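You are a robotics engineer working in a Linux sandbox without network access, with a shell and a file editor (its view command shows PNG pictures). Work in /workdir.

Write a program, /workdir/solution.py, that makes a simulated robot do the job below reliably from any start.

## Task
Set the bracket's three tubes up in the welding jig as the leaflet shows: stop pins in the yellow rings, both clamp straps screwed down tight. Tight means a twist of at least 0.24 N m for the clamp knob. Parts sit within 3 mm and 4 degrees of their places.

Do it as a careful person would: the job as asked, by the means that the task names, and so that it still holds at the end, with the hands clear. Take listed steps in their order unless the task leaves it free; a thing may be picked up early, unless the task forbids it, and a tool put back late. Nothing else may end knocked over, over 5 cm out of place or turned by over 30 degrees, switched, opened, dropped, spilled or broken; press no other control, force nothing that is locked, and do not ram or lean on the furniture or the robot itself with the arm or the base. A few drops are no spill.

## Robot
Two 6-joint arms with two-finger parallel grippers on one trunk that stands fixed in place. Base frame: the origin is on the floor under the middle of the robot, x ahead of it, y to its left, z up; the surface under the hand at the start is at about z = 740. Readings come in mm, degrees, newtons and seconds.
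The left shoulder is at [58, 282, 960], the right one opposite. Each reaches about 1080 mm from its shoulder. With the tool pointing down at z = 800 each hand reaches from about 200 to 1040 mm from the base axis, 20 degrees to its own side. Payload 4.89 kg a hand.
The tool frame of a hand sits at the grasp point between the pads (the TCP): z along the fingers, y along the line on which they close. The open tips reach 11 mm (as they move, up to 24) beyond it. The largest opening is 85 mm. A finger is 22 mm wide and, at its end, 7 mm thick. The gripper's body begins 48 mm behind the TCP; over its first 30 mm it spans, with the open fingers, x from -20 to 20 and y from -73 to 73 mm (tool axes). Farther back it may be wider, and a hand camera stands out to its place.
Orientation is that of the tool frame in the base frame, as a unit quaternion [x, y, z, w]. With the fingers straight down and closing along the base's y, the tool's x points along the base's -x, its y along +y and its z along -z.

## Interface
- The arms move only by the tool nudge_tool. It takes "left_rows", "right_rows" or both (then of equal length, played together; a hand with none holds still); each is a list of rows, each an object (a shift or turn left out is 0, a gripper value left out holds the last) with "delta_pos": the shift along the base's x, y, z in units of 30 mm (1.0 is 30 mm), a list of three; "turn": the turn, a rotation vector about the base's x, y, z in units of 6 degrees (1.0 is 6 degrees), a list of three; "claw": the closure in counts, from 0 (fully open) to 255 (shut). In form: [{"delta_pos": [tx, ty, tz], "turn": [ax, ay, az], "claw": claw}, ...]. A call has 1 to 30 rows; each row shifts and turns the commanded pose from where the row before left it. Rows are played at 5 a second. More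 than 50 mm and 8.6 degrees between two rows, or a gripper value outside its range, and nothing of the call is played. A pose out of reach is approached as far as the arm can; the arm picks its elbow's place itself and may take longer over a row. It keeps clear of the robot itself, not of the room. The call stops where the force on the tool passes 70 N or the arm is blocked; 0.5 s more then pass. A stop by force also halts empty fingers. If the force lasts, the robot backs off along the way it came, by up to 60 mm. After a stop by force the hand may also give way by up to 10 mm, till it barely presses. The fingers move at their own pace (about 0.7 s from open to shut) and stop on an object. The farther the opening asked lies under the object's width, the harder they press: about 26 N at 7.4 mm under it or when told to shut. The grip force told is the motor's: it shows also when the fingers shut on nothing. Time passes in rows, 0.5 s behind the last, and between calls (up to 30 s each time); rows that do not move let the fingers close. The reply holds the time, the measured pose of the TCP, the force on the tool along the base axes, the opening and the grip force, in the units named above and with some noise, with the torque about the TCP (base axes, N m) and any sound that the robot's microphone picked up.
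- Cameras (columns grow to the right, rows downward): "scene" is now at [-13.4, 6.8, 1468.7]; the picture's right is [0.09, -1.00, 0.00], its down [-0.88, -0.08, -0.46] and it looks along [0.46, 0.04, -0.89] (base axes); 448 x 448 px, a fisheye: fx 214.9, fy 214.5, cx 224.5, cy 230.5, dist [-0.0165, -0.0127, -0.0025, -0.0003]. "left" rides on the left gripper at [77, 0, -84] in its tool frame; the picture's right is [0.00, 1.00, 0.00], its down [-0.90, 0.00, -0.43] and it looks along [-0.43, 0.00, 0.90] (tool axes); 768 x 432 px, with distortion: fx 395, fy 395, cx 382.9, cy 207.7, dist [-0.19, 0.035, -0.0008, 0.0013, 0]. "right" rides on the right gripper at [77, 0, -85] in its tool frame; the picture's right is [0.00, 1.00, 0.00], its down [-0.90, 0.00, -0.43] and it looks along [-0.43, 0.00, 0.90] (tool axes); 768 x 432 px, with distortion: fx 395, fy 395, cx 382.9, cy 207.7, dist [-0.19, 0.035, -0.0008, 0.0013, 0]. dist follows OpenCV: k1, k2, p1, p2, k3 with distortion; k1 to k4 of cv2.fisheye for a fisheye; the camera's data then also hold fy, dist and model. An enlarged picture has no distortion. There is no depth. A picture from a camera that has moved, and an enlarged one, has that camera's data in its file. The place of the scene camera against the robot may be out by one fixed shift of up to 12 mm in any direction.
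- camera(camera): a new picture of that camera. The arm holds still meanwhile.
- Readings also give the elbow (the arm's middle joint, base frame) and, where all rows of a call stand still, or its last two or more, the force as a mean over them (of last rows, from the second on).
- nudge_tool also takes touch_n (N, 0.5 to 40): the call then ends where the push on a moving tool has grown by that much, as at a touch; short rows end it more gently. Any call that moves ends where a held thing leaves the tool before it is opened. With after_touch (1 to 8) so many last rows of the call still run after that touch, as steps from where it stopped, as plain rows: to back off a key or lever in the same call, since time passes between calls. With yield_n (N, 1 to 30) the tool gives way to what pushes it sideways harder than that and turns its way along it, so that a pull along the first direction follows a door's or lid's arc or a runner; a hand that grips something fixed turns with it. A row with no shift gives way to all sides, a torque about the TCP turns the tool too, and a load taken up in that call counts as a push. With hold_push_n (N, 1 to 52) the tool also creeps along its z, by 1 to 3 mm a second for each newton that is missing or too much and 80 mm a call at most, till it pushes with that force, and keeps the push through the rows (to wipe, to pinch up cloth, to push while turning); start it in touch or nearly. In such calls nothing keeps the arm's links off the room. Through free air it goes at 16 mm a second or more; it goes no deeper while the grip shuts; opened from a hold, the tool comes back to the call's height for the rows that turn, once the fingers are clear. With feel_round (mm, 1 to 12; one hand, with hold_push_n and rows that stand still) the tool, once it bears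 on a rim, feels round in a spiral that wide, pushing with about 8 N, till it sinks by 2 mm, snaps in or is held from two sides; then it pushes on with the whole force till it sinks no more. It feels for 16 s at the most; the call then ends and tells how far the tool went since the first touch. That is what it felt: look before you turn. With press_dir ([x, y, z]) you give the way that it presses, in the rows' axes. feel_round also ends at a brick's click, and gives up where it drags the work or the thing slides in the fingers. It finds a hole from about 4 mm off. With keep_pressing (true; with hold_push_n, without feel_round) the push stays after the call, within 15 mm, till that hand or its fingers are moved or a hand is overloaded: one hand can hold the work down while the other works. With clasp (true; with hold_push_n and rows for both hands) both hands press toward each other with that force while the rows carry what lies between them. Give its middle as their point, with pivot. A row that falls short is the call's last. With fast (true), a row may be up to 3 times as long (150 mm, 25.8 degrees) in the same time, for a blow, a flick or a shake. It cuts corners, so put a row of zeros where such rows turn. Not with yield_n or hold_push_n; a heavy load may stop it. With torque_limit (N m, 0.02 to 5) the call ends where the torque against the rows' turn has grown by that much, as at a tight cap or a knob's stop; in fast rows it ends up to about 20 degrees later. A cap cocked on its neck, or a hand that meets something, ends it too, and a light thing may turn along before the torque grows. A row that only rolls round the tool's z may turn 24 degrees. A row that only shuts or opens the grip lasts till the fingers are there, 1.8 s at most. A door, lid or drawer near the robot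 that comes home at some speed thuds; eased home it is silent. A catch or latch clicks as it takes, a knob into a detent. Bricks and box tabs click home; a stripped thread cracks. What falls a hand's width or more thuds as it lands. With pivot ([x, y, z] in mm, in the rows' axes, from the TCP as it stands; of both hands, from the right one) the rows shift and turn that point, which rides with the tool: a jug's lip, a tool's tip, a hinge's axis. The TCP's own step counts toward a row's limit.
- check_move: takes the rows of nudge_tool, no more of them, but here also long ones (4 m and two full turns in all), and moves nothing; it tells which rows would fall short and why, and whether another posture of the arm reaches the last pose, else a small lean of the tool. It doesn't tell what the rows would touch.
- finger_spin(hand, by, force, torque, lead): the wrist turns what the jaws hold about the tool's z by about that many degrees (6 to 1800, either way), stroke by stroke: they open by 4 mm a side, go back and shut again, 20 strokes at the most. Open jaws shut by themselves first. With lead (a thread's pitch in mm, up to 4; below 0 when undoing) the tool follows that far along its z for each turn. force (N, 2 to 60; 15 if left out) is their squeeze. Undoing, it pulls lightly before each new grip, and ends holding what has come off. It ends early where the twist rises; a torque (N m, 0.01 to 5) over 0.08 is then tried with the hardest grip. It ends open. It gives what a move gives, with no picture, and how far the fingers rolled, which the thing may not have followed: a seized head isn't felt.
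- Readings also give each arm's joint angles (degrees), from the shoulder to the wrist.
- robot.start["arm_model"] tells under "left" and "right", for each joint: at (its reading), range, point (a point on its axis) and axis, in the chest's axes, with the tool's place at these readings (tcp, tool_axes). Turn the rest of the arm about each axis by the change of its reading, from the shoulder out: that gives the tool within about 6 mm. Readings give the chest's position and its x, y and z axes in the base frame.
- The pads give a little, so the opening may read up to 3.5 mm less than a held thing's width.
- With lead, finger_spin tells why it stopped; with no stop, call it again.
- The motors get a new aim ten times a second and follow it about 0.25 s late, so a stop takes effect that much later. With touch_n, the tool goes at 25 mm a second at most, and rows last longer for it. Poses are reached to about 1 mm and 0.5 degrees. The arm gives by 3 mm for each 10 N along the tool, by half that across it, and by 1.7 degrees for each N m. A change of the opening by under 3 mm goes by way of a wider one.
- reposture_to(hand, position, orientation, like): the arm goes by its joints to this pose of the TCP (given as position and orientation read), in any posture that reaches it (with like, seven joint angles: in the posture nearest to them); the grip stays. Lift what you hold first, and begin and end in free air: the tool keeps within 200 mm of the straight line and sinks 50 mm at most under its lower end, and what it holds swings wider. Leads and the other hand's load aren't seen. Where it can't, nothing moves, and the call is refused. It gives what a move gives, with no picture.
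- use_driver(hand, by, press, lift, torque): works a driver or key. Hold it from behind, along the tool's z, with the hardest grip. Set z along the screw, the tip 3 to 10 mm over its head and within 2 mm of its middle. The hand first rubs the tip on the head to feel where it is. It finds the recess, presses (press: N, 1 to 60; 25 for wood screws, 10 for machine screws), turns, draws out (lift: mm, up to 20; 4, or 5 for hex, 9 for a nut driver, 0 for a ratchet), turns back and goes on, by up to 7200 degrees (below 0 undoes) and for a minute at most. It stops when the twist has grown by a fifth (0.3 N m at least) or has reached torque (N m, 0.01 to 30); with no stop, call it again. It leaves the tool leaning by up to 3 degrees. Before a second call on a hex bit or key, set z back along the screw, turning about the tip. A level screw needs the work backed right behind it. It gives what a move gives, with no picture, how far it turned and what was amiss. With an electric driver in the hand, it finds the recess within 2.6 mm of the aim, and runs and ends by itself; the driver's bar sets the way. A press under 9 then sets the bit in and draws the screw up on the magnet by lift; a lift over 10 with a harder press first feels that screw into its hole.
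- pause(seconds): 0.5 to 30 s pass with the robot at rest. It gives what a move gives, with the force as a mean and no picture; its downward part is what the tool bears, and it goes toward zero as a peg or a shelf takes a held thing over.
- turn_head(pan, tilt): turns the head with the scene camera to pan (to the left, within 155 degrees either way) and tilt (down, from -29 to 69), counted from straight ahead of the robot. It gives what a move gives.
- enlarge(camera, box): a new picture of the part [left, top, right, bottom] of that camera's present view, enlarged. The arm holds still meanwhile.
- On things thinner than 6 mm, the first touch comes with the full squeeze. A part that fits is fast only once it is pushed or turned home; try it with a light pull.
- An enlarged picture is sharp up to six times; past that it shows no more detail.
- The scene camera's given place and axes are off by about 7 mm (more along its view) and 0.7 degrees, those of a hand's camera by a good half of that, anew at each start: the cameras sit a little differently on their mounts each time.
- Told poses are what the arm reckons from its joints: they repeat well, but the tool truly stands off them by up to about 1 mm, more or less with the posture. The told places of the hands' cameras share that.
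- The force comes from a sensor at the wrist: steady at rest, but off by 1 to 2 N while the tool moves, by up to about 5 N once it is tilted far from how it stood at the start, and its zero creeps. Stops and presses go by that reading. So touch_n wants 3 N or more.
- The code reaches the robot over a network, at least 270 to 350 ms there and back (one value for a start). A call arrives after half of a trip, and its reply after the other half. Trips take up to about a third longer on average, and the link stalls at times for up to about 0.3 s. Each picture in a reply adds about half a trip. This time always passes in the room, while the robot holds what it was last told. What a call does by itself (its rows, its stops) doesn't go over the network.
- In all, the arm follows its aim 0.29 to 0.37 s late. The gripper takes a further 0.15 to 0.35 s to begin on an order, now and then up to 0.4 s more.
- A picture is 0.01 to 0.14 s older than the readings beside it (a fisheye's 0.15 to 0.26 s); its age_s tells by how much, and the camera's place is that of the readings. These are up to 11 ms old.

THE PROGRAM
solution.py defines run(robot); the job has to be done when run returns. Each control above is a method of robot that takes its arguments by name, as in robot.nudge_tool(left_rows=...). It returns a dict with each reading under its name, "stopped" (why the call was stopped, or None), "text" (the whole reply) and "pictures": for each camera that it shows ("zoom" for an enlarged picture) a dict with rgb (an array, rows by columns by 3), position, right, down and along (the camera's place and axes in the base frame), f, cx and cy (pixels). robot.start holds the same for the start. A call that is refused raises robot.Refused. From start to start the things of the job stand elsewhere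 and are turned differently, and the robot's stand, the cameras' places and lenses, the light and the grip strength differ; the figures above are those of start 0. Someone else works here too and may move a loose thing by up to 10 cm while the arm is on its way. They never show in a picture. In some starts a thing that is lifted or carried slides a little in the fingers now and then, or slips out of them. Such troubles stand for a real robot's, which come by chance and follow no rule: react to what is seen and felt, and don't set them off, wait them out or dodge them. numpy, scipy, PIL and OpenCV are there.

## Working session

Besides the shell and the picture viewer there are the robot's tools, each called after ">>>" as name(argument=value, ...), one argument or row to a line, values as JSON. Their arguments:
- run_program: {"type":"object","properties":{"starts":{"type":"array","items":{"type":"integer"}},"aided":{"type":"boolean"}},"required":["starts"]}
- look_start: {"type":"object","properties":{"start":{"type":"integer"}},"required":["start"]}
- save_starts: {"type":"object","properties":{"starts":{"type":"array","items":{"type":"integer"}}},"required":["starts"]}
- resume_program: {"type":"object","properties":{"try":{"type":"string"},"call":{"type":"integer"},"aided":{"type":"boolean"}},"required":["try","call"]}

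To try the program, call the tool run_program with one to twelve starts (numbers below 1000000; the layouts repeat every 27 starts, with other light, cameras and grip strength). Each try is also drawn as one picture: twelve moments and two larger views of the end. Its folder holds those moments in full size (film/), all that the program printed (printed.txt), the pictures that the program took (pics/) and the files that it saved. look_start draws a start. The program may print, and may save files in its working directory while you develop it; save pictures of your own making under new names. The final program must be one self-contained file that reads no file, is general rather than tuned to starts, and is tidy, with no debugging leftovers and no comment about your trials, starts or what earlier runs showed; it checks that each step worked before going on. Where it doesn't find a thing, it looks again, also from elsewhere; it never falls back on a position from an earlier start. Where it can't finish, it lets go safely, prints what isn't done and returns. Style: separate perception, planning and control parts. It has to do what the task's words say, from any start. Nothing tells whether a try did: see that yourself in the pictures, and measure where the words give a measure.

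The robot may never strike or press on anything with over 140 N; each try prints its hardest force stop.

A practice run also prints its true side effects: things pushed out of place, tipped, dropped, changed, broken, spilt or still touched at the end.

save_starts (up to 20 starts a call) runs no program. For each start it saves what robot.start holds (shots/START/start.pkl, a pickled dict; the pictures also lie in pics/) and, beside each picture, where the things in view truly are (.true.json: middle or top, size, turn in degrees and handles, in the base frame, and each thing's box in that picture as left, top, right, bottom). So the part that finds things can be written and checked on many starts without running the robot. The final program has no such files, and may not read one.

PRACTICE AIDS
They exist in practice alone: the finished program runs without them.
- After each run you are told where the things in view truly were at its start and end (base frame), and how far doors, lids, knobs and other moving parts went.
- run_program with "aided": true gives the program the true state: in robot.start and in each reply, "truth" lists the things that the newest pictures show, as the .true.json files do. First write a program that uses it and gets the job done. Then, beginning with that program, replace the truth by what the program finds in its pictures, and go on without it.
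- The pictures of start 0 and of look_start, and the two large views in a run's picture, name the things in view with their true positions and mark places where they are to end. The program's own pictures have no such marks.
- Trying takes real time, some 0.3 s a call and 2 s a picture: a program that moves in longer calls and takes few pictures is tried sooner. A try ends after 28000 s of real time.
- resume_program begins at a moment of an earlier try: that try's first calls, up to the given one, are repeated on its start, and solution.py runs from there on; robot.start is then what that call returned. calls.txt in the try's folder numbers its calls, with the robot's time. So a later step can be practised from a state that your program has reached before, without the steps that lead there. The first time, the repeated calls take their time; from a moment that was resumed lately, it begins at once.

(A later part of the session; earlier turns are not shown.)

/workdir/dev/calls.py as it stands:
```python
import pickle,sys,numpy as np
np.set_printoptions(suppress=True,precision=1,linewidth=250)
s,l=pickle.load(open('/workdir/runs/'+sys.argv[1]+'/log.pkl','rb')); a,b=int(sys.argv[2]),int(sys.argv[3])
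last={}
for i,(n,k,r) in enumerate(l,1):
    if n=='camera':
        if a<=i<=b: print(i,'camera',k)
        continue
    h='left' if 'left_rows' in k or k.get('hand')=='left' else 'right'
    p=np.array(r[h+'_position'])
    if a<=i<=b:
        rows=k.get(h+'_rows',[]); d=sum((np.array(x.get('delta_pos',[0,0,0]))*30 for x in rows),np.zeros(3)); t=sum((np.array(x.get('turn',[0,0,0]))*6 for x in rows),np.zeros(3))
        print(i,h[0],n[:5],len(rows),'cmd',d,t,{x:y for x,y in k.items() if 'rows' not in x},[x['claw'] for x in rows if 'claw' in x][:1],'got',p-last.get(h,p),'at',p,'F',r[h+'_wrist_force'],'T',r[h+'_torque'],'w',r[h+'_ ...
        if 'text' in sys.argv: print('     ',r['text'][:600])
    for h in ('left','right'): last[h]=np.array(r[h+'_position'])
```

>>> run_program(
  starts=[92,56,57,59,60,61,62,63],
  aided=true,
)

```text
start 92: the program ran to its end; ended at 1400 s after 521 calls; force stops 0; side effects: none; picture: runs/026_start92/film.png
truly, at the start (base frame, mm): long leg tube middle [935.0, 336.0, 752.0], turned -4.0 degrees; short leg tube middle [942.0, 562.0, 752.0], turned 140.0 degrees; mitred brace middle [904.0, 430.0, 752.0], turned -163.0 degrees; stop pin middle [883.0, -290.0, 764.0], turned 69.0 degrees; stop pin middle [744.0, -57.0, 764.0], turned 156.0 degrees; stop pin middle [948.0, -174.0, 764.0], turned 142.0 degrees; clamp strap middle [862.0, -93.0, 744.0], turned 1.0 degrees; clamp strap middle [856.0, -214.0, 758.0], turned 7.0 degrees; clamp knob middle [760.0, -209.0, 752.0], turned 79.0 degrees; clamp knob middle [978.0, -87.0, 752.0], turned -21.0 degrees
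truly, at the end (base frame, mm): long leg tube middle [988.0, 87.0, 768.0], turned -90.0 degrees; short leg tube middle [888.0, 200.0, 768.0], turned 0.0 degrees; mitred brace middle [931.0, 143.0, 768.0], turned -45.0 degrees; stop pin middle [913.0, 124.0, 766.0], turned 111.0 degrees; stop pin middle [1013.0, 24.0, 766.0], turned 172.0 degrees; stop pin middle [863.0, 225.0, 766.0], turned -178.0 degrees; clamp strap middle [829.0, 163.0, 785.0], turned -90.0 degrees; clamp strap middle [950.0, -7.0, 785.0], turned 0.0 degrees; clamp knob middle [951.0, -7.0, 801.0], turned 65.0 degrees; clamp knob middle [828.0, 162.0, 801.0], turned -77.0 degrees
The bracket is set up and both knobs are tight.

start 56: the program ran to its end; ended at 1196 s after 444 calls; force stops 0; side effects: none; picture: runs/026_start56/film.png
truly, at the start (base frame, mm): long leg tube middle [745.0, 228.0, 752.0], turned 171.0 degrees; short leg tube middle [836.0, 324.0, 752.0], turned 24.0 degrees; mitred brace middle [743.0, 468.0, 752.0], turned 30.0 degrees; stop pin middle [1004.0, -224.0, 764.0], turned 132.0 degrees; stop pin middle [637.0, -282.0, 764.0], turned 36.0 degrees; stop pin middle [810.0, -375.0, 764.0], turned 40.0 degrees; clamp strap middle [758.0, -235.0, 758.0], turned 0.0 degrees; clamp strap middle [760.0, -294.0, 758.0], turned -10.0 degrees; clamp knob middle [654.0, -362.0, 752.0], turned 3.0 degrees; clamp knob middle [638.0, -88.0, 752.0], turned 100.0 degrees
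truly, at the end (base frame, mm): long leg tube middle [888.0, -13.0, 768.0], turned 90.0 degrees; short leg tube middle [788.0, 100.0, 768.0], turned 0.0 degrees; mitred brace middle [831.0, 43.0, 768.0], turned -45.0 degrees; stop pin middle [813.0, 25.0, 766.0], turned 176.0 degrees; stop pin middle [763.0, 125.0, 766.0], turned 62.0 degrees; stop pin middle [913.0, -75.0, 766.0], turned 67.0 degrees; clamp strap middle [850.0, -106.0, 785.0], turned 0.0 degrees; clamp strap middle [728.0, 62.0, 785.0], turned 90.0 degrees; clamp knob middle [728.0, 62.0, 801.0], turned -2.0 degrees; clamp knob middle [850.0, -107.0, 801.0], turned 59.0 degrees
The bracket is set up and both knobs are tight.

start 57: the program ran to its end; ended at 1391 s after 493 calls; force stops 0; side effects: none; picture: runs/026_start57/film.png
truly, at the start (base frame, mm): long leg tube middle [741.0, 256.0, 752.0], turned -14.0 degrees; short leg tube middle [864.0, 423.0, 752.0], turned 6.0 degrees; mitred brace middle [710.0, 351.0, 752.0], turned 4.0 degrees; stop pin middle [850.0, -339.0, 764.0], turned -75.0 degrees; stop pin middle [1054.0, -368.0, 764.0], turned 134.0 degrees; stop pin middle [676.0, -192.0, 764.0], turned -95.0 degrees; clamp strap middle [767.0, -191.0, 744.0], turned -4.0 degrees; clamp strap middle [757.0, -295.0, 758.0], turned -7.0 degrees; clamp knob middle [761.0, -439.0, 752.0], turned 70.0 degrees; clamp knob middle [621.0, -114.0, 752.0], turned -9.0 degrees
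truly, at the end (base frame, mm): long leg tube middle [888.0, -13.0, 768.0], turned -90.0 degrees; short leg tube middle [788.0, 100.0, 768.0], turned 0.0 degrees; mitred brace middle [831.0, 43.0, 768.0], turned -44.0 degrees; stop pin middle [763.0, 125.0, 766.0], turned -39.0 degrees; stop pin middle [813.0, 25.0, 766.0], turned -178.0 degrees; stop pin middle [913.0, -75.0, 766.0], turned -95.0 degrees; clamp strap middle [728.0, 62.0, 785.0], turned 90.0 degrees; clamp strap middle [850.0, -107.0, 785.0], turned 0.0 degrees; clamp knob middle [728.0, 62.0, 801.0], turned -41.0 degrees; clamp knob middle [850.0, -107.0, 801.0], turned -40.0 degrees
Trouble: the clamp knob has been moved.
Trouble: the clamp knob is no longer where it was.
Trouble: the clamp knob slipped out of the fingers.
The bracket is set up and both knobs are tight.

start 59: the program ran to its end; ended at 1208 s after 432 calls; force stops 0; side effects: none; picture: runs/026_start59/film.png
truly, at the start (base frame, mm): long leg tube middle [789.0, 269.0, 752.0], turned 9.0 degrees; short leg tube middle [877.0, 455.0, 752.0], turned -172.0 degrees; mitred brace middle [829.0, 350.0, 752.0], turned -2.0 degrees; stop pin middle [1093.0, -278.0, 764.0], turned 89.0 degrees; stop pin middle [1004.0, -180.0, 764.0], turned 101.0 degrees; stop pin middle [816.0, -338.0, 764.0], turned 151.0 degrees; clamp strap middle [723.0, -139.0, 744.0], turned 9.0 degrees; clamp strap middle [763.0, -289.0, 744.0], turned 3.0 degrees; clamp knob middle [672.0, -196.0, 752.0], turned 169.0 degrees; clamp knob middle [658.0, -276.0, 752.0], turned 39.0 degrees
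truly, at the end (base frame, mm): long leg tube middle [888.0, 37.0, 768.0], turned -90.0 degrees; short leg tube middle [788.0, 150.0, 768.0], turned 180.0 degrees; mitred brace middle [831.0, 94.0, 768.0], turned -45.0 degrees; stop pin middle [813.0, 75.0, 766.0], turned 121.0 degrees; stop pin middle [763.0, 175.0, 766.0], turned 131.0 degrees; stop pin middle [913.0, -25.0, 766.0], turned 171.0 degrees; clamp strap middle [728.0, 113.0, 785.0], turned -90.0 degrees; clamp strap middle [849.0, -57.0, 785.0], turned 1.0 degrees; clamp knob middle [851.0, -57.0, 801.0], turned 144.0 degrees; clamp knob middle [728.0, 113.0, 801.0], turned 30.0 degrees
The bracket is set up and both knobs are tight.

start 60: the program ran to its end; ended at 1277 s after 463 calls; force stops 0; side effects: none; picture: runs/026_start60/film.png
truly, at the start (base frame, mm): long leg tube middle [782.0, 267.0, 752.0], turned -165.0 degrees; short leg tube middle [765.0, 508.0, 752.0], turned -164.0 degrees; mitred brace middle [744.0, 377.0, 752.0], turned -21.0 degrees; stop pin middle [863.0, -152.0, 752.0], turned 177.0 degrees; stop pin middle [663.0, -37.0, 764.0], turned 49.0 degrees; stop pin middle [1014.0, -119.0, 764.0], turned -178.0 degrees; clamp strap middle [716.0, -140.0, 744.0], turned 7.0 degrees; clamp strap middle [697.0, -266.0, 754.0], turned 1.0 degrees; clamp knob middle [845.0, -293.0, 752.0], turned -60.0 degrees; clamp knob middle [760.0, -345.0, 752.0], turned 25.0 degrees
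truly, at the end (base frame, mm): long leg tube middle [888.0, 37.0, 768.0], turned 90.0 degrees; short leg tube middle [788.0, 150.0, 768.0], turned 180.0 degrees; mitred brace middle [831.0, 93.0, 768.0], turned -45.0 degrees; stop pin middle [813.0, 75.0, 766.0], turned -36.0 degrees; stop pin middle [913.0, -25.0, 766.0], turned 45.0 degrees; stop pin middle [763.0, 175.0, 766.0], turned -162.0 degrees; clamp strap middle [728.0, 112.0, 785.0], turned 90.0 degrees; clamp strap middle [851.0, -57.0, 785.0], turned 0.0 degrees; clamp knob middle [850.0, -57.0, 801.0], turned -81.0 degrees; clamp knob middle [728.0, 112.0, 801.0], turned 30.0 degrees
Trouble: the clamp knob is no longer where it was.
The bracket is set up and both knobs are tight.

start 61: the program ran to its end; ended at 1403 s after 527 calls; force stops 0; side effects: none; picture: runs/026_start61/film.png
truly, at the start (base frame, mm): long leg tube middle [868.0, 153.0, 752.0], turned -18.0 degrees; short leg tube middle [881.0, 282.0, 752.0], turned -24.0 degrees; mitred brace middle [672.0, 226.0, 752.0], turned 118.0 degrees; stop pin middle [967.0, -117.0, 764.0], turned -19.0 degrees; stop pin middle [846.0, -304.0, 764.0], turned 130.0 degrees; stop pin middle [748.0, -412.0, 764.0], turned -46.0 degrees; clamp strap middle [668.0, -248.0, 744.0], turned 8.0 degrees; clamp strap middle [764.0, -362.0, 758.0], turned 1.0 degrees; clamp knob middle [703.0, -511.0, 752.0], turned 137.0 degrees; clamp knob middle [638.0, -474.0, 752.0], turned 140.0 degrees
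truly, at the end (base frame, mm): long leg tube middle [888.0, -63.0, 768.0], turned -90.0 degrees; short leg tube middle [788.0, 50.0, 768.0], turned 0.0 degrees; mitred brace middle [831.0, -6.0, 768.0], turned 136.0 degrees; stop pin middle [763.0, 75.0, 766.0], turned 5.0 degrees; stop pin middle [814.0, -25.0, 766.0], turned -123.0 degrees; stop pin middle [913.0, -125.0, 766.0], turned -16.0 degrees; clamp strap middle [729.0, 13.0, 785.0], turned 90.0 degrees; clamp strap middle [850.0, -156.0, 785.0], turned 0.0 degrees; clamp knob middle [728.0, 13.0, 801.0], turned 142.0 degrees; clamp knob middle [851.0, -157.0, 801.0], turned 149.0 degrees
Trouble: the stop pin slipped out of the fingers.
Trouble: the brace slipped out of the fingers.
Trouble: the brace slipped out of the fingers.
The bracket is set up and both knobs are tight.

start 62: the program ran to its end; ended at 1464 s after 553 calls; force stops 0; side effects: none; picture: runs/026_start62/film.png
truly, at the start (base frame, mm): long leg tube middle [819.0, 319.0, 752.0], turned -166.0 degrees; short leg tube middle [1017.0, 505.0, 752.0], turned 160.0 degrees; mitred brace middle [759.0, 414.0, 752.0], turned -164.0 degrees; stop pin middle [829.0, -279.0, 764.0], turned -72.0 degrees; stop pin middle [807.0, -347.0, 764.0], turned -18.0 degrees; stop pin middle [892.0, -276.0, 764.0], turned 53.0 degrees; clamp strap middle [812.0, -124.0, 758.0], turned -3.0 degrees; clamp strap middle [808.0, -195.0, 758.0], turned 0.0 degrees; clamp knob middle [714.0, -169.0, 752.0], turned -114.0 degrees; clamp knob middle [837.0, -72.0, 752.0], turned -101.0 degrees
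truly, at the end (base frame, mm): long leg tube middle [938.0, 87.0, 768.0], turned 90.0 degrees; short leg tube middle [838.0, 200.0, 768.0], turned -1.0 degrees; mitred brace middle [881.0, 143.0, 768.0], turned -45.0 degrees; stop pin middle [814.0, 225.0, 766.0], turned -34.0 degrees; stop pin middle [964.0, 25.0, 766.0], turned 9.0 degrees; stop pin middle [863.0, 125.0, 766.0], turned 92.0 degrees; clamp strap middle [900.0, -7.0, 785.0], turned 0.0 degrees; clamp strap middle [778.0, 162.0, 785.0], turned 90.0 degrees; clamp knob middle [901.0, -7.0, 801.0], turned -145.0 degrees; clamp knob middle [778.0, 162.0, 801.0], turned 167.0 degrees
Trouble: the long tube has been moved.
Trouble: the long tube is no longer where it was.
Trouble: the long tube slipped out of the fingers.
The bracket is set up and both knobs are tight.

start 63: the program ran to its end; ended at 1272 s after 445 calls; force stops 0; side effects: none; picture: runs/026_start63/film.png
truly, at the start (base frame, mm): long leg tube middle [833.0, 258.0, 752.0], turned -10.0 degrees; short leg tube middle [907.0, 486.0, 752.0], turned -125.0 degrees; mitred brace middle [795.0, 349.0, 752.0], turned 178.0 degrees; stop pin middle [659.0, -274.0, 764.0], turned 106.0 degrees; stop pin middle [951.0, -406.0, 764.0], turned -54.0 degrees; stop pin middle [777.0, -386.0, 764.0], turned -173.0 degrees; clamp strap middle [765.0, -139.0, 744.0], turned -8.0 degrees; clamp strap middle [812.0, -287.0, 744.0], turned -2.0 degrees; clamp knob middle [918.0, -144.0, 752.0], turned -56.0 degrees; clamp knob middle [702.0, -352.0, 752.0], turned -34.0 degrees
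truly, at the end (base frame, mm): long leg tube middle [888.0, 37.0, 768.0], turned -90.0 degrees; short leg tube middle [788.0, 150.0, 768.0], turned 180.0 degrees; mitred brace middle [831.0, 93.0, 768.0], turned -45.0 degrees; stop pin middle [763.0, 175.0, 766.0], turned 128.0 degrees; stop pin middle [913.0, -25.0, 766.0], turned -37.0 degrees; stop pin middle [813.0, 75.0, 766.0], turned -117.0 degrees; clamp strap middle [728.0, 112.0, 785.0], turned 90.0 degrees; clamp strap middle [850.0, -57.0, 785.0], turned 0.0 degrees; clamp knob middle [728.0, 112.0, 801.0], turned -111.0 degrees; clamp knob middle [850.0, -57.0, 801.0], turned -41.0 degrees
Trouble: the clamp knob is no longer where it was.
The bracket is set up and both knobs are tight.
```

```bash
cd /workdir; python dev/sum.py 026 | cut -c1-230 | grep -v "sits .* True" | head -120; grep -A32 "== brace" runs/026_start61/trace.txt | head -40 | cut -c1-200
```

```text
===== 026_start56
   screw 2184:-0.22 0.22 0.33 0.41 0.45 Fmax 10
   screw 2170:-0.18 0.16 0.19 0.22 0.27 0.18 0.18 0.38 0.48 Fmax 10
[444] PRINT The bracket is set up and both knobs are tight.
===== 026_start57
[54] in hand True 0.98 [ 0.  -0.   0.3] [-0.1  0.3  0. ] jig [0.3 0.6 1.4] TRUE-this [-1.  -1.8 -0.5] yaw 0 tilt 1
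[104] in hand True 0.72 [ 0.3 -0.  -0.3] [-0.7  0.1 -0.4] jig [ 0.4 -0.3 -0.6] TRUE-this [-0.1 -1.3  0.3] yaw 1 tilt 0
[199] in hand True 0.99 [0.4 0.1 0.2] [ 0.  -0.1 -0. ] jig [0.  0.7 1.2] TRUE-this [-0.4 -1.8 -0.3] yaw 0 tilt 1
[205] STOP stopped in row 3 (right hand): it sank and bears again, or is held from two sides
[205] placed [0.3 1.1 2.6] [ 2.  -2.   1.1]
[250] in hand True 1.0 [-0.1  0.7  0.3] [ 0.1  0.  -0. ] jig [-0.1  0.6  0.7] TRUE-this [ 0.7 -1.5 -0.4] yaw -0 tilt 0
   screw 2182:-0.21 0.29 0.34 0.45 Fmax 9
[355] close False 0.0 [24.7 28.9 36.8 27.8] [0. 0. 0.]
[355] PRINT Trouble: the clamp knob has been moved.
[361] PRINT Trouble: the clamp knob is no longer where it was.
[374] in hand True 0.95 [  0.1  -0.4 -12.3] [ 0.  -0.1  3.3] jig [0.2 0.5 0.8] TRUE-this [-1.2 -1.6  0.4] yaw 0 tilt 1
[378] STOP stopped in row 2 (right hand): the held thing left the tool
[378] PRINT Trouble: the clamp knob slipped out of the fingers.
[385] sits clamp knob False 0.0 [0. 0. 0.] [-0.  0. 48.] TRUE-this [-4.1 30.1 -1.5] yaw 0 tilt 90
[389] sits clamp knob False 0.01 [-0.6  0.8  0.2] [ 0.  -0.  24.5] TRUE-this [-4.1 30.1 -1.5] yaw 0 tilt 90
   screw 2164:-0.17 0.12 0.16 0.19 0.23 0.19 0.05 0.20 0.30 0.33 0.47 Fmax 8
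[493] PRINT The bracket is set up and both knobs are tight.
===== 026_start59
[98] in hand True 0.67 [ 0.4 -0.  -0.1] [-0.7  0.1 -0.5] jig [0.1 0.3 0.1] TRUE-this [-0.8 -0.8 -0.1] yaw 1 tilt 0
[194] in hand True 0.98 [ 0.2 -0.1 -0.1] [-0.  -0.1 -0. ] jig [0. 0. 0.] TRUE-this [-0.9 -1.5  0.1] yaw 0 tilt 0
[226] STOP stopped in row 3 (right hand): it sank and bears again, or is held from two sides
   screw 2174:-0.16 0.19 0.26 0.32 0.42 0.44 Fmax 11
   screw 2169:-0.15 0.17 0.13 0.09 0.20 0.28 0.26 0.34 0.43 Fmax 8
[432] PRINT The bracket is set up and both knobs are tight.
===== 026_start60
[108] in hand True 0.74 [ 0.7 -0.  -0.4] [ 0.3  0.2 -0.2] jig [ 0.1 -0.4 -0.7] TRUE-this [-0.5  0.3  0.4] yaw 0 tilt 0
[171] in hand True 0.66 [ 0.1  0.8 -0.1] [-0.3 -0.  -0.4] jig [ 0.1 -0.  -0.2] TRUE-this [ 0.4 -0.4  0.4] yaw -0 tilt 0
[199] pick stop pin [ 863.5 -158.9  752.2] 0 right False 13.3 tilt 0 corr [ 0.2  0.1 -0.1] 0.99 TRUE-this [-1.1 -0.2 -0.1] yaw 0 tilt 90
[223] in hand True 1.0 [ 0.4  0.4 -2.3] [-0.  0. -0.] jig [-0.8  0.6  0.5] TRUE-this [ 0.6  0.1 -0.6] yaw 0 tilt 1
[240] pick clamp strap [ 697.6 -264.9  754.3] 12 right True 1.5 tilt 12 corr [-0.1 -0.1 -0.2] 1.0 TRUE-this [-0.4 -1.1 -0.5] yaw -0 tilt 11
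   screw 2181:-0.13 0.12 0.19 0.28 0.34 0.46 Fmax 14
[374] PRINT Trouble: the clamp knob is no longer where it was.
   screw 2179:-0.13 0.19 0.25 0.11 0.31 0.29 0.47 Fmax 10
[463] PRINT The bracket is set up and both knobs are tight.
===== 026_start61
[50] STOP stopped in row 11 (right hand): the held thing left the tool
[50] PRINT Trouble: the stop pin slipped out of the fingers.
[57] sits stop pin False 0.02 [-0.3 -0.1  0. ] [0. 0. 0.] TRUE-this [53.2  7.9 -1.4] yaw 0 tilt 0
[61] sits stop pin False 0.02 [-0.1 -0.1 -0. ] [ 0. -0.  0.] TRUE-this [53.2  7.9 -1.4] yaw 0 tilt 0
[137] in hand True 0.69 [ 0.3 -0.  -0.4] [-0.3  0.  -0.3] jig [-0.4 -0.4 -0.1] TRUE-this [-0.6  0.8  1.2] yaw 0 tilt 0
[197] STOP stopped in row 8 (left hand): the held thing left the tool
[197] PRINT Trouble: the brace slipped out of the fingers.
[210] pick brace [704.  235.9 751.9] 0 left False 6.9 tilt 0 corr [-0.9  1.2  0. ] 0.93 TRUE-this [-0.1 -1.2  0.5] yaw 0 tilt 90
[216] STOP stopped in row 8 (left hand): the held thing left the tool
[216] PRINT Trouble: the brace slipped out of the fingers.
[232] close True 0.79 [ 0.  73.7 33.8 97. ] [ 0.3 -0.7 -0.5]
[259] pick stop pin [ 904.1 -248.2  751.9] 0 right False 12.9 tilt 0 corr [ 0.  -0.8 -0.1] 0.99 TRUE-this [-0.7  1.1  1.1] yaw 0 tilt 86
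[363] in hand True 0.98 [-0.  -0.7 -0.1] [ 0.1 -0.1  0.5] jig [-0.2 -0.2  0.6] TRUE-this [-1.6 -0.3  0.8] yaw 0 tilt 1
   screw 2174:-0.16 0.14 0.21 0.24 0.26 0.22 0.16 0.09 0.31 0.41 0.52 Fmax 12
[448] in hand True 0.89 [ 0.  -0.2  0.1] [ 0.1 -0.1 -0.4] jig [0.  0.1 0.5] TRUE-this [-1.7 -0.3  0.8] yaw 0 tilt 0
   screw 2185:-0.17 0.18 0.22 0.19 0.25 0.23 0.14 0.12 0.32 0.36 0.47 Fmax 10
[527] PRINT The bracket is set up and both knobs are tight.
===== 026_start62
[55] in hand True 1.0 [0.  0.3 0. ] [ 0.1 -0.  -0. ] jig [-0.   0.2  1.5] TRUE-this [-1.7 -0.3 -1. ] yaw 0 tilt 0
[101] pick long tube [820.1 319.5 752.6] 0 left True 5.7 tilt 20 corr [0. 0. 0.] 0.0 TRUE-this [47.9 60.5 -0.1] yaw -1 tilt 0
[101] PRINT Trouble: the long tube has been moved.
[105] PRINT Trouble: the long tube is no longer where it was.
[118] STOP stopped in row 7 (left hand): the held thing left the tool
[118] PRINT Trouble: the long tube slipped out of the fingers.
[149] placed [-0.3  1.   1.8] [ 0.2 -0.5 -0.5]
[171] in hand True 0.9 [0.  0.5 0.1] [-0.1 -0.4 -0.1] jig [-0.3  0.9 -1. ] TRUE-this [ 1.4 -1.   0.2] yaw 0 tilt 0
[187] placed [-1.4 -0.5  1.4] [-0.1 -0.6 -1.3]
[207] in hand True 0.84 [ 0.7 -0.3 -0.3] [1.  1.1 0.9] jig [-0.2  0.5 -1.4] TRUE-this [ 0.2 -1.6 -2.9] yaw -1 tilt 0
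[225] placed [-0.9  0.1  5.1] [-0.3 -0.9 -1.4]
[329] in hand True 0.93 [0.4 0.2 0.4] [-0.   0.  -0.5] jig [ 0.1 -0.4  1.5] TRUE-this [-1.9  0.1 -0.4] yaw 0 tilt 0
   screw 2173:-0.17 0.20 0.32 0.34 0.37 0.60 Fmax 8
[473] in hand True 0.89 [ 0.  -0.2  0.2] [-0.   0.1  0.5] jig [-0.2 -0.5  1.2] TRUE-this [-2.  -1.  -0.4] yaw 0 tilt 0
   screw 2176:-0.19 0.13 0.25 0.31 0.38 0.35 0.34 0.20 0.33 0.43 Fmax 12
[553] PRINT The bracket is set up and both knobs are tight.
===== 026_start63
[91] STOP stopped in row 3 (right hand): it sank and bears again, or is held from two sides
[91] placed [-1.  -1.7  2. ] [-0.5  0.9  0.4]
   screw 2172:-0.11 0.16 0.23 0.22 0.37 0.36 0.51 Fmax 5
[354] PRINT Trouble: the clamp knob is no longer where it was.
[367] in hand True 0.87 [-0.2 -0.2  0. ] [-0.   0.   7.4] jig [0.7 0.4 0.4] TRUE-this [-1.   0.6 -0.7] yaw 0 tilt 0
   screw 2166:-0.09 0.08 0.16 0.18 0.17 0.16 0.30 0.37 0.44 Fmax 5
[445] PRINT The bracket is set up and both knobs are tight.
===== 026_start92
[125] placed [-1.6  0.2  1.9] [-1.2 -0.3 -4.3]
[205] in hand True 0.99 [0.4 0.4 0.3] [ 0.1 -0.1 -0. ] jig [0.1 0.5 0.4] TRUE-this [-1.6 -0.7  0.3] yaw 0 tilt 1
   screw 2158:-0.41 0.37 0.18 0.42 0.64 Fmax 14
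[439] in hand True 0.92 [-0.1  0.2  0.1] [-0.1  0.1 -2. ] jig [0.3 0.3 0.2] TRUE-this [-1.4 -1.4 -0.1] yaw 0 tilt 0
   screw 2168:-0.15 0.13 0.12 0.20 0.19 0.17 0.07 0.32 0.32 0.46 Fmax 6
[521] PRINT The bracket is set up and both knobs are tight.
[184] == brace 465.3
[190] pick brace [672.6 225.7 751.9] 0 left True 2.4 tilt 0 corr [ 0.5 -0.7  0.3] 0.96 TRUE-this [-1.   1.1  0.2] yaw 0 tilt 0
[194] close True 0.87 [ 0.  75.2 33.8 99.2] [-0.6 -0.2 -0.5]
[197] STOP stopped in row 8 (left hand): the held thing left the tool; the commanded pose is now the measured one
[197] PRINT Trouble: the brace slipped out of the fingers.
[200] == brace 498.8
[210] pick brace [704.  235.9 751.9] 0 left False 6.9 tilt 0 corr [-0.9  1.2  0. ] 0.93 TRUE-this [-0.1 -1.2  0.5] yaw 0 tilt 90
[213] close True 0.94 [24.  79.8 23.9 80.1] [ 0.8 -2.  -0.7]
[216] STOP stopped in row 8 (left hand): the held thing left the tool; the commanded pose is now the measured one
[216] PRINT Trouble: the brace slipped out of the fingers.
[219] == brace 543.8
[229] pick brace [743.7 260.5 751.9] 0 left True 2.0 tilt 0 corr [ 0.  -0.4 -0.1] 0.94 TRUE-this [-0.7 -0.   0.7] yaw 0 tilt 180
[232] close True 0.79 [ 0.  73.7 33.8 97. ] [ 0.3 -0.7 -0.5]
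[236] in hand True 0.88 [0.3 0.5 0.1] [ 0.1  0.4 -0.3] jig [-0.1 -0.1 -0.1] TRUE-this [-0.9  0.   0.8] yaw 0 tilt 180
[245] placed [-0.4  0.3  0.1] [ 0.3 -2.9  2.7]
[252] sits brace True 0.97 [-0.  -0.  -0.8] [-0.4  0.6  0.5] TRUE-this [-1.4  0.3  0.6] yaw 1 tilt 180
[252] == stop pin for the brace 617.5
[259] pick stop pin [ 904.1 -248.2  751.9] 0 right False 12.9 tilt 0 corr [ 0.  -0.8 -0.1] 0.99 TRUE-this [-0.7  1.1  1.1] yaw 0 tilt 86
[262] close True 0.91 [36.7 18.5 37.5 23.4] [-0.2 -0.4  0.2]
[269] == stop pin for the brace 676.1
[276] pick stop pin [ 796.8 -439.2  751.9] 0 right True 11.9 tilt 50 corr [ 0.1  0.7 -0. ] 0.99 TRUE-this [-0.9 -1.4  0.6] yaw 0 tilt 90
[280] close True 0.97 [36.5 22.5 37.6 21.7] [ 0.1 -0.5 -0. ]
[285] in hand True 0.99 [0.5 0.3 0.6] [-0.1  0.1  0. ] jig [0.2 0.3 0.6] TRUE-this [-0.6 -0.   0.4] yaw 0 tilt 0
[291] placed [-0.4 -0.  -0.2] [ 1.7 -0.8  2.5]
[298] sits stop pin True 0.96 [ 0.5  0.2 -1.4] [-0. -0.  0.] TRUE-this [ 0.2 -0.   0.6] yaw 0 tilt 0
[298] == strap on the long tube 746.0
[304] pick clamp strap [ 764.6 -362.2  757.4] 0 right True 0.8 tilt 0 corr [ 0.2  0.6 -0.2] 1.0 TRUE-this [-0.7 -0.3  0.7] yaw 0 tilt 0
[306] close True 1.0 [25.  81.  24.9 81.2] [ 0.3 -0.   0.1]
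[310] in hand True 0.99 [-0.1 -0.2 -0.2] [-0.   0.2 -0. ] jig [-0.1 -0.   0.6] TRUE-this [-0.7 -0.5  0.8] yaw -0 tilt 0
[313] placed [ 0.1 -0.  -0.6] [0.6 0.  1.5]
[320] sits clamp strap True 1.0 [-0.4  0.2 -0.1] [-0.5 -0.2  0.2] TRUE-this [-1.4  0.5  0.6] yaw -0 tilt 0
[320] == strap on the short tube 797.6
[326] pick clamp strap [ 668.6 -248.5  743.4] 0 right True 4.1 tilt 0 corr [0.2 0.3 0.2] 1.0 TRUE-this [-0.8  0.2  0.4] yaw -0 tilt 0
[329] close True 1.0 [25.  82.6 24.9 82.6] [-0.1  0.1 -0.2]
[333] in hand True 1.0 [ 0.6 -1.2 -0.1] [-0.1  0.  -0.1] jig [-0.2 -0.   0.3] TRUE-this [-0.1 -0.2  0.9] yaw 0 tilt 0
[338] placed [ 0.4  0.2 -0.3] [0.6 0.1 1.4]
[345] sits clamp strap True 0.99 [0.4 0.2 0.3] [ 0.1 -0.5 -0.2] TRUE-this [0.2 0.5 0.6] yaw -0 tilt 0
[349] sits stop pin True 0.94 [-0.1 -0.2 -0.6] [-0.2 -0.1 -0. ] TRUE-this [-0.8 -0.1  0.6] yaw 0 tilt 0
[349] sits stop pin True 0.86 [ 0.7 -0.7  0.7] [ 0.2  0.1 -0.2] TRUE-this [-0.7 -0.   0.6] yaw 0 tilt 0
[349] sits long tube True 0.91 [1.1 0.7 1.7] [ 0.2 -0.4  0.1] TRUE-this [-0.8 -0.6  0.6] yaw -0 tilt 0
```

View /workdir/runs/026_start61/film.png

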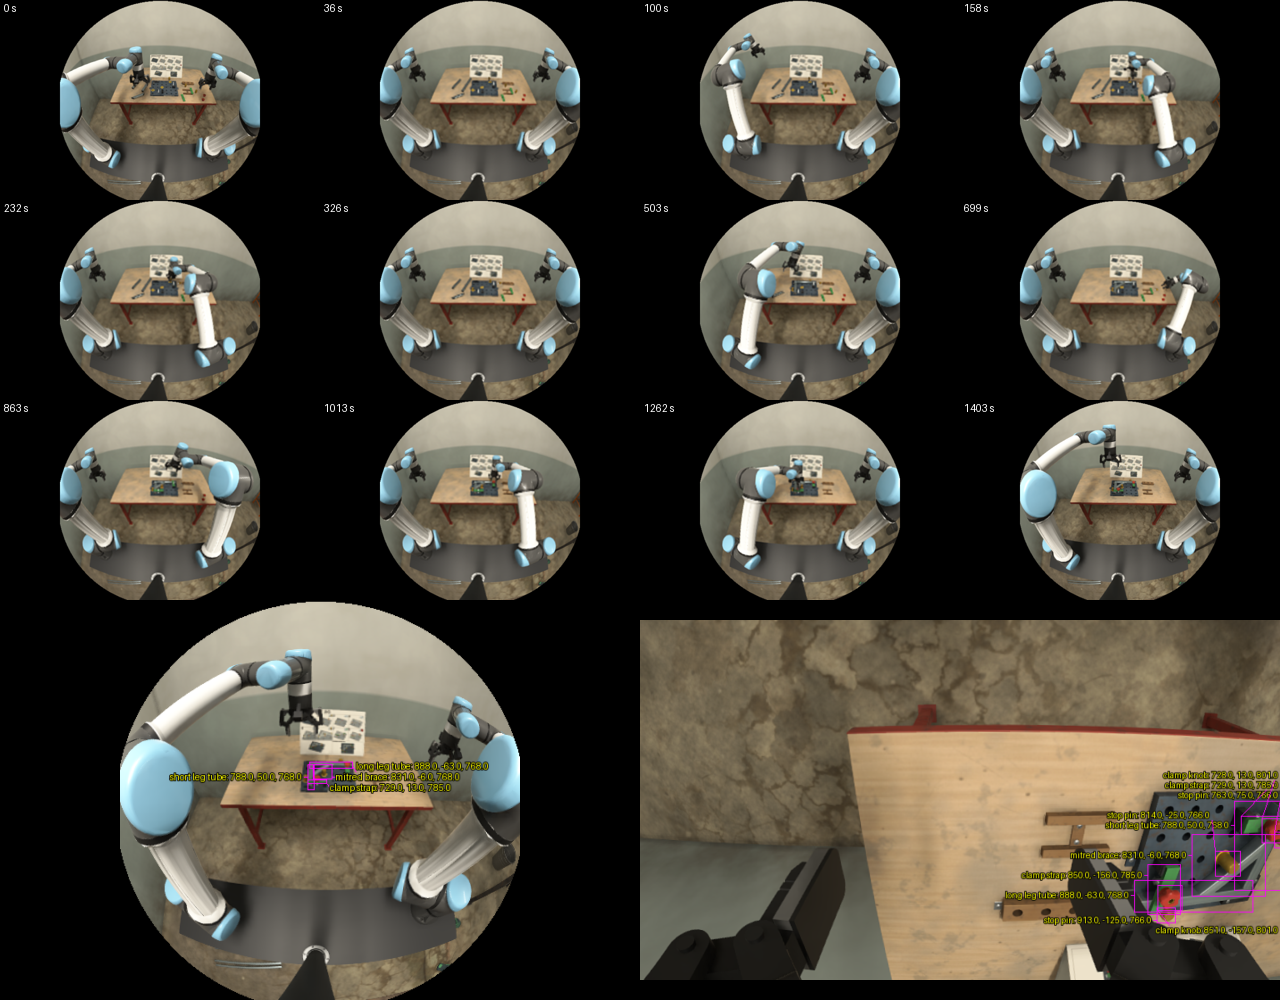

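```bash
cd /workdir && grep -A8 "== brace" runs/026_start62/trace.txt | head -12 | cut -c1-200; python dev/calls.py 026_start62 205 227 | cut -c1-200; grep -B3 -A6 "turned 2158" runs/026_start92/trace.txt
```

```text
[194] == brace 513.9
[200] pick brace [759.4 414.4 752.6] 0 left True 2.4 tilt 0 corr [0.  0.8 0.1] 0.93 TRUE-this [-0.5 -1.2 -0.2] yaw 0 tilt 0
[203] close True 0.96 [33.8 73.1  0.  95.7] [ 0.  -0.2 -0.5]
[207] in hand True 0.84 [ 0.7 -0.3 -0.3] [1.  1.1 0.9] jig [-0.2  0.5 -1.4] TRUE-this [ 0.2 -1.6 -2.9] yaw -1 tilt 0
[213] in hand True 0.83 [ 0.4 -0.2 -0.4] [ 0.6  0.6 -0.5] jig [-0.3  0.7 -1.1] TRUE-this [-0.8 -1.  -2.8] yaw -0 tilt 0
[225] placed [-0.9  0.1  5.1] [-0.3 -0.9 -1.4]
[232] sits brace True 0.93 [ 0.1  0.1 -0.6] [ 0.4 -0.5  0.5] TRUE-this [-1.5 -0.8 -0.1] yaw 0 tilt 0
[232] == stop pin for the brace 590.5
[239] pick stop pin [ 892.8 -275.6  771.6] 0 right True 4.3 tilt 20 corr [ 1.1 -0.1  0.1] 1.0 TRUE-this [-1.9 -0.3 -0.2] yaw 0 tilt 0
205 l nudge 5 cmd [-0.5  0.2 16.2] [-0.4  0.1  0.1] {'touch_n': 15.0} [] got [-0.1 -0.2 15.4] at [758.9 415.2 782.8] F [0.4, -0.1, -1.3] T [0.04, 0.07, -0.02] w 24.7 j6 5.0 
206 l nudge 27 cmd [ 115.8 -279.9   77.9] [  0.2  -0.2 119.2] {} [] got [ 115.4 -279.6   77.7] at [874.3 135.6 860.5] F [0.3, 0.8, -1.2] T [-0.1, 0.07, 0.0] w 24.7 j6 145.1 
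207 camera {'camera': 'left'}
208 l nudge 2 cmd [-0.8  1.   1.2] [-0.8 -1.  -0.8] {} [] got [-0.2  1.2  1.4] at [874.1 136.8 861.9] F [0.3, 0.5, -1.1] T [-0.05, 0.05, -0.01] w 24.7 j6 144.4 
209 l nudge 2 cmd [ -0.6  -0.2 -39.6] [-0.4  0.1 -0.3] {} [] got [ -1.3  -0.1 -40.3] at [872.8 136.7 821.6] F [0.2, -0.4, -1.1] T [0.06, 0.05, 0.01] w 24.7 j6 143.8 
210 l nudge 2 cmd [ 0.7 -0.1  0.7] [ 0.2 -0.   0.2] {} [] got [ 1.3 -0.4  0.9] at [874.1 136.3 822.5] F [0.4, 0.5, -1.2] T [-0.06, 0.07, 0.0] w 24.7 j6 144.5 
211 l nudge 22 cmd [  0.   0. -52.] [0. 0. 0.] {'touch_n': 6.0} [] got [ -0.3   0.4 -35. ] at [873.8 136.7 787.5] F [-0.1, 0.2, -0.8] T [-0.01, 0.02, 0.02] w 24.7 j6 144.5 row 14 (left hand): the forc
212 l nudge 15 cmd [ -0.3  -0.1 -20.2] [-0.5 -0.1 -0.3] {'touch_n': 14.0} [] got [-0.1 -0.3 -0.8] at [873.7 136.4 786.7] F [0.6, -0.2, 0.5] T [-0.05, 0.01, 0.02] w 24.7 j6 144.0 row 9 (left hand): the
213 camera {'camera': 'left'}
214 l nudge 2 cmd [-0.2 -0.6  0.6] [-0.8 -0.8  0.5] {} [] got [-0.6 -0.6  1. ] at [873.1 135.8 787.7] F [0.2, 1.2, 1.3] T [0.11, 0.17, -0.04] w 24.7 j6 144.4 
215 l nudge 16 cmd [21.5 -0.1  0.4] [ 0.   0.1 -0.2] {'touch_n': 7.0} [] got [ 7.9  0.  -0.2] at [881.  135.8 787.5] F [0.1, 0.0, 0.2] T [0.07, 0.08, -0.03] w 24.7 j6 144.1 row 9 (left hand): the forc
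216 l nudge 2 cmd [-0.9 -0.  -0.2] [ 0.1 -0.5  0.3] {} [] got [-0.6  0.1  0.8] at [880.4 135.9 788.3] F [0.4, -0.1, 2.9] T [0.23, 0.33, -0.08] w 24.7 j6 144.5 
217 l nudge 2 cmd [-0.3 -0.1 -1. ] [-0.2  0.4  0. ] {} [] got [-0.7  0.  -0.5] at [879.7 135.9 787.8] F [1.4, -0.6, 4.4] T [0.26, 0.4, 0.0] w 24.7 j6 144.5 
218 l nudge 17 cmd [-0.3 23.1  0.5] [-0.  0. -0.] {'touch_n': 7.0} [] got [-0.2  5.6 -0.2] at [879.5 141.5 787.6] F [0.4, 1.2, 1.7] T [0.08, 0.24, -0.06] w 24.7 j6 144.4 row 9 (left hand): the force o
219 l nudge 8 cmd [7. 7. 0.] [-0. -0. -0.] {'touch_n': 10.0} [] got [ 1.1  2.3 -0.2] at [880.6 143.8 787.4] F [-0.5, 0.8, 0.8] T [0.13, 0.14, -0.07] w 24.7 j6 144.0 row 7 (left hand): the force on the
220 l nudge 2 cmd [-0.1 -0.8  0.8] [ 0.1 -0.3 -0.2] {} [] got [-0.1 -0.9  0.2] at [880.5 142.9 787.6] F [-2.1, 1.8, 1.3] T [0.19, 0.33, -0.07] w 24.7 j6 144.1 
221 l nudge 11 cmd [14.4 -0.1 -0.6] [ 0.2 -0.1  0.1] {'touch_n': 7.0} [] got [ 0.5 -0.6 -0.2] at [881.  142.3 787.4] F [-0.3, -0.3, 1.0] T [0.15, 0.26, -0.06] w 24.7 j6 143.7 row 4 (left hand): the fo
222 l nudge 2 cmd [-0.8  0.1  0.8] [-0.3 -0.2  0.3] {} [] got [-0.9  0.4  0.6] at [880.1 142.7 788. ] F [0.5, 0.7, 1.8] T [0.11, 0.29, -0.07] w 24.7 j6 144.3 
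223 l nudge 12 cmd [-0.  16.6 -0.2] [-0.3 -0.3  0.3] {'touch_n': 7.0} [] got [-0.2  2.4  0.2] at [879.9 145.1 788.2] F [0.8, -2.2, 1.0] T [0.18, 0.18, 0.05] w 24.7 j6 144.3 row 6 (left hand): the forc
224 l nudge 8 cmd [7. 7. 0.] [-0.  0.  0.] {'touch_n': 10.0} [] got [ 0.4  0.1 -0.1] at [880.3 145.2 788.1] F [0.1, -1.1, 1.0] T [0.05, 0.23, 0.01] w 24.7 j6 144.3 row 6 (left hand): the force on the 
225 l nudge 3 cmd [ 0.  0. -3.] [-0.  0.  0.] {'touch_n': 4.0} [] got [-0.4 -0.1 -0.3] at [879.9 145.1 787.8] F [-0.3, -0.9, -1.4] T [0.08, 0.01, 0.03] w 24.7 j6 144.3 row 3 (left hand): the force on 
226 l nudge 1 cmd [0. 0. 0.] [0. 0. 0.] {} [154] got [1.1 0.2 0. ] at [881.  145.3 787.8] F [0.3, -0.3, 0.1] T [0.05, 0.04, 0.01] w 33.3 j6 144.4 
227 l nudge 7 cmd [-0.1  1.  25. ] [0.1 0.1 0. ] {'touch_n': 10.0} [] got [-0.4  0.9 25.2] at [880.6 146.2 813. ] F [0.3, 0.2, -0.4] T [-0.02, 0.05, -0.03] w 33.3 j6 144.3 
[401] turned 1932 torque 0.06 220 False F [ 0.6 -1.6  0.3] w 35.1 dy 0.3
[405] turned 2016 torque 0.05 220 False F [-2.3 -3.9  0.3] w 34.8 dy 0.6
[409] turned 2100 torque 0.00 220 False F [-0.3 -2.1 -0.2] w 35.9 dy 0.2
[413] turned 2158 torque -0.41 220 True F [ 2.   0.4 -0.6] w 34.4 dy 0.4
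[414] turned 2163 torque 0.37 5 False F [13.8  4.  -0.2] w 34.4 dy 0.4
[415] turned 2168 torque 0.18 5 False F [12.6  3.3 -0.6] w 34.4 dy 0.4
[416] turned 2173 torque 0.42 5 False F [ 5.  -1.6  1.4] w 34.4 dy 0.4
[417] turned 2178 torque 0.64 5 False F [ 5.7 -1.1  2.8] w 34.8 dy 0.4
[425] sits clamp knob True 0.99 [ 0.1 -0.3  0.3] [-0.1 -0.1 47.5] TRUE-this [0.2 0.2 0.1] yaw 0 tilt 0
[425] == knob on the short tube's strap 1103.6
```

```bash
cd /workdir && python dev/q5.py 026_start62:207 2>&1 | tail -3; sed -n 1,30p dev/q5.py
```

```text
026_start62:207 brace True [33.8 47.3  0.  78.9] [28.2 47.3  0.  59.7] [ 0.7 -0.3 -0.3] [1.  1.1 0.9]
exec(open('/workdir/dev/lib.py').read())
ims=[]
for a in sys.argv[1:]:
    d,c=a.split(':'); R=Run(d); c=int(c); v=R.view(c); sc=R.scene(c); k,P=BYNAME[v.info['load'][0]],v.info['load'][1]
    m=fit_in_hand(v,sc,k,P); print(a,k.name,m.good,m.seen,m.found,*difference(P,m.pose))
    im=v.rgb[:,:,::-1].copy(); draw(im,v,k,P); draw(im,v,k,m.pose,col=(255,255,0))
    lk=cv2.cvtColor((v.likeness[k.colour]*255).astype(np.uint8),cv2.COLOR_GRAY2BGR)
    F=Fitter([v],sc); F.screens=[]; E=F.edges(k,P,v,2.5); pts,n,l,px,off,cr=E.points,E.normals,E.lengths,E.pixel,E.offsets,E.crossed
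    for q,ok in zip(v.project(pts),cr): cv2.circle(lk,tuple(np.round(q).astype(int).tolist()),2,(0,255,0) if ok else (0,0,255),-1)
    ims+=[im[:,134:634],lk[:,134:634]]
tile(ims,4)
```

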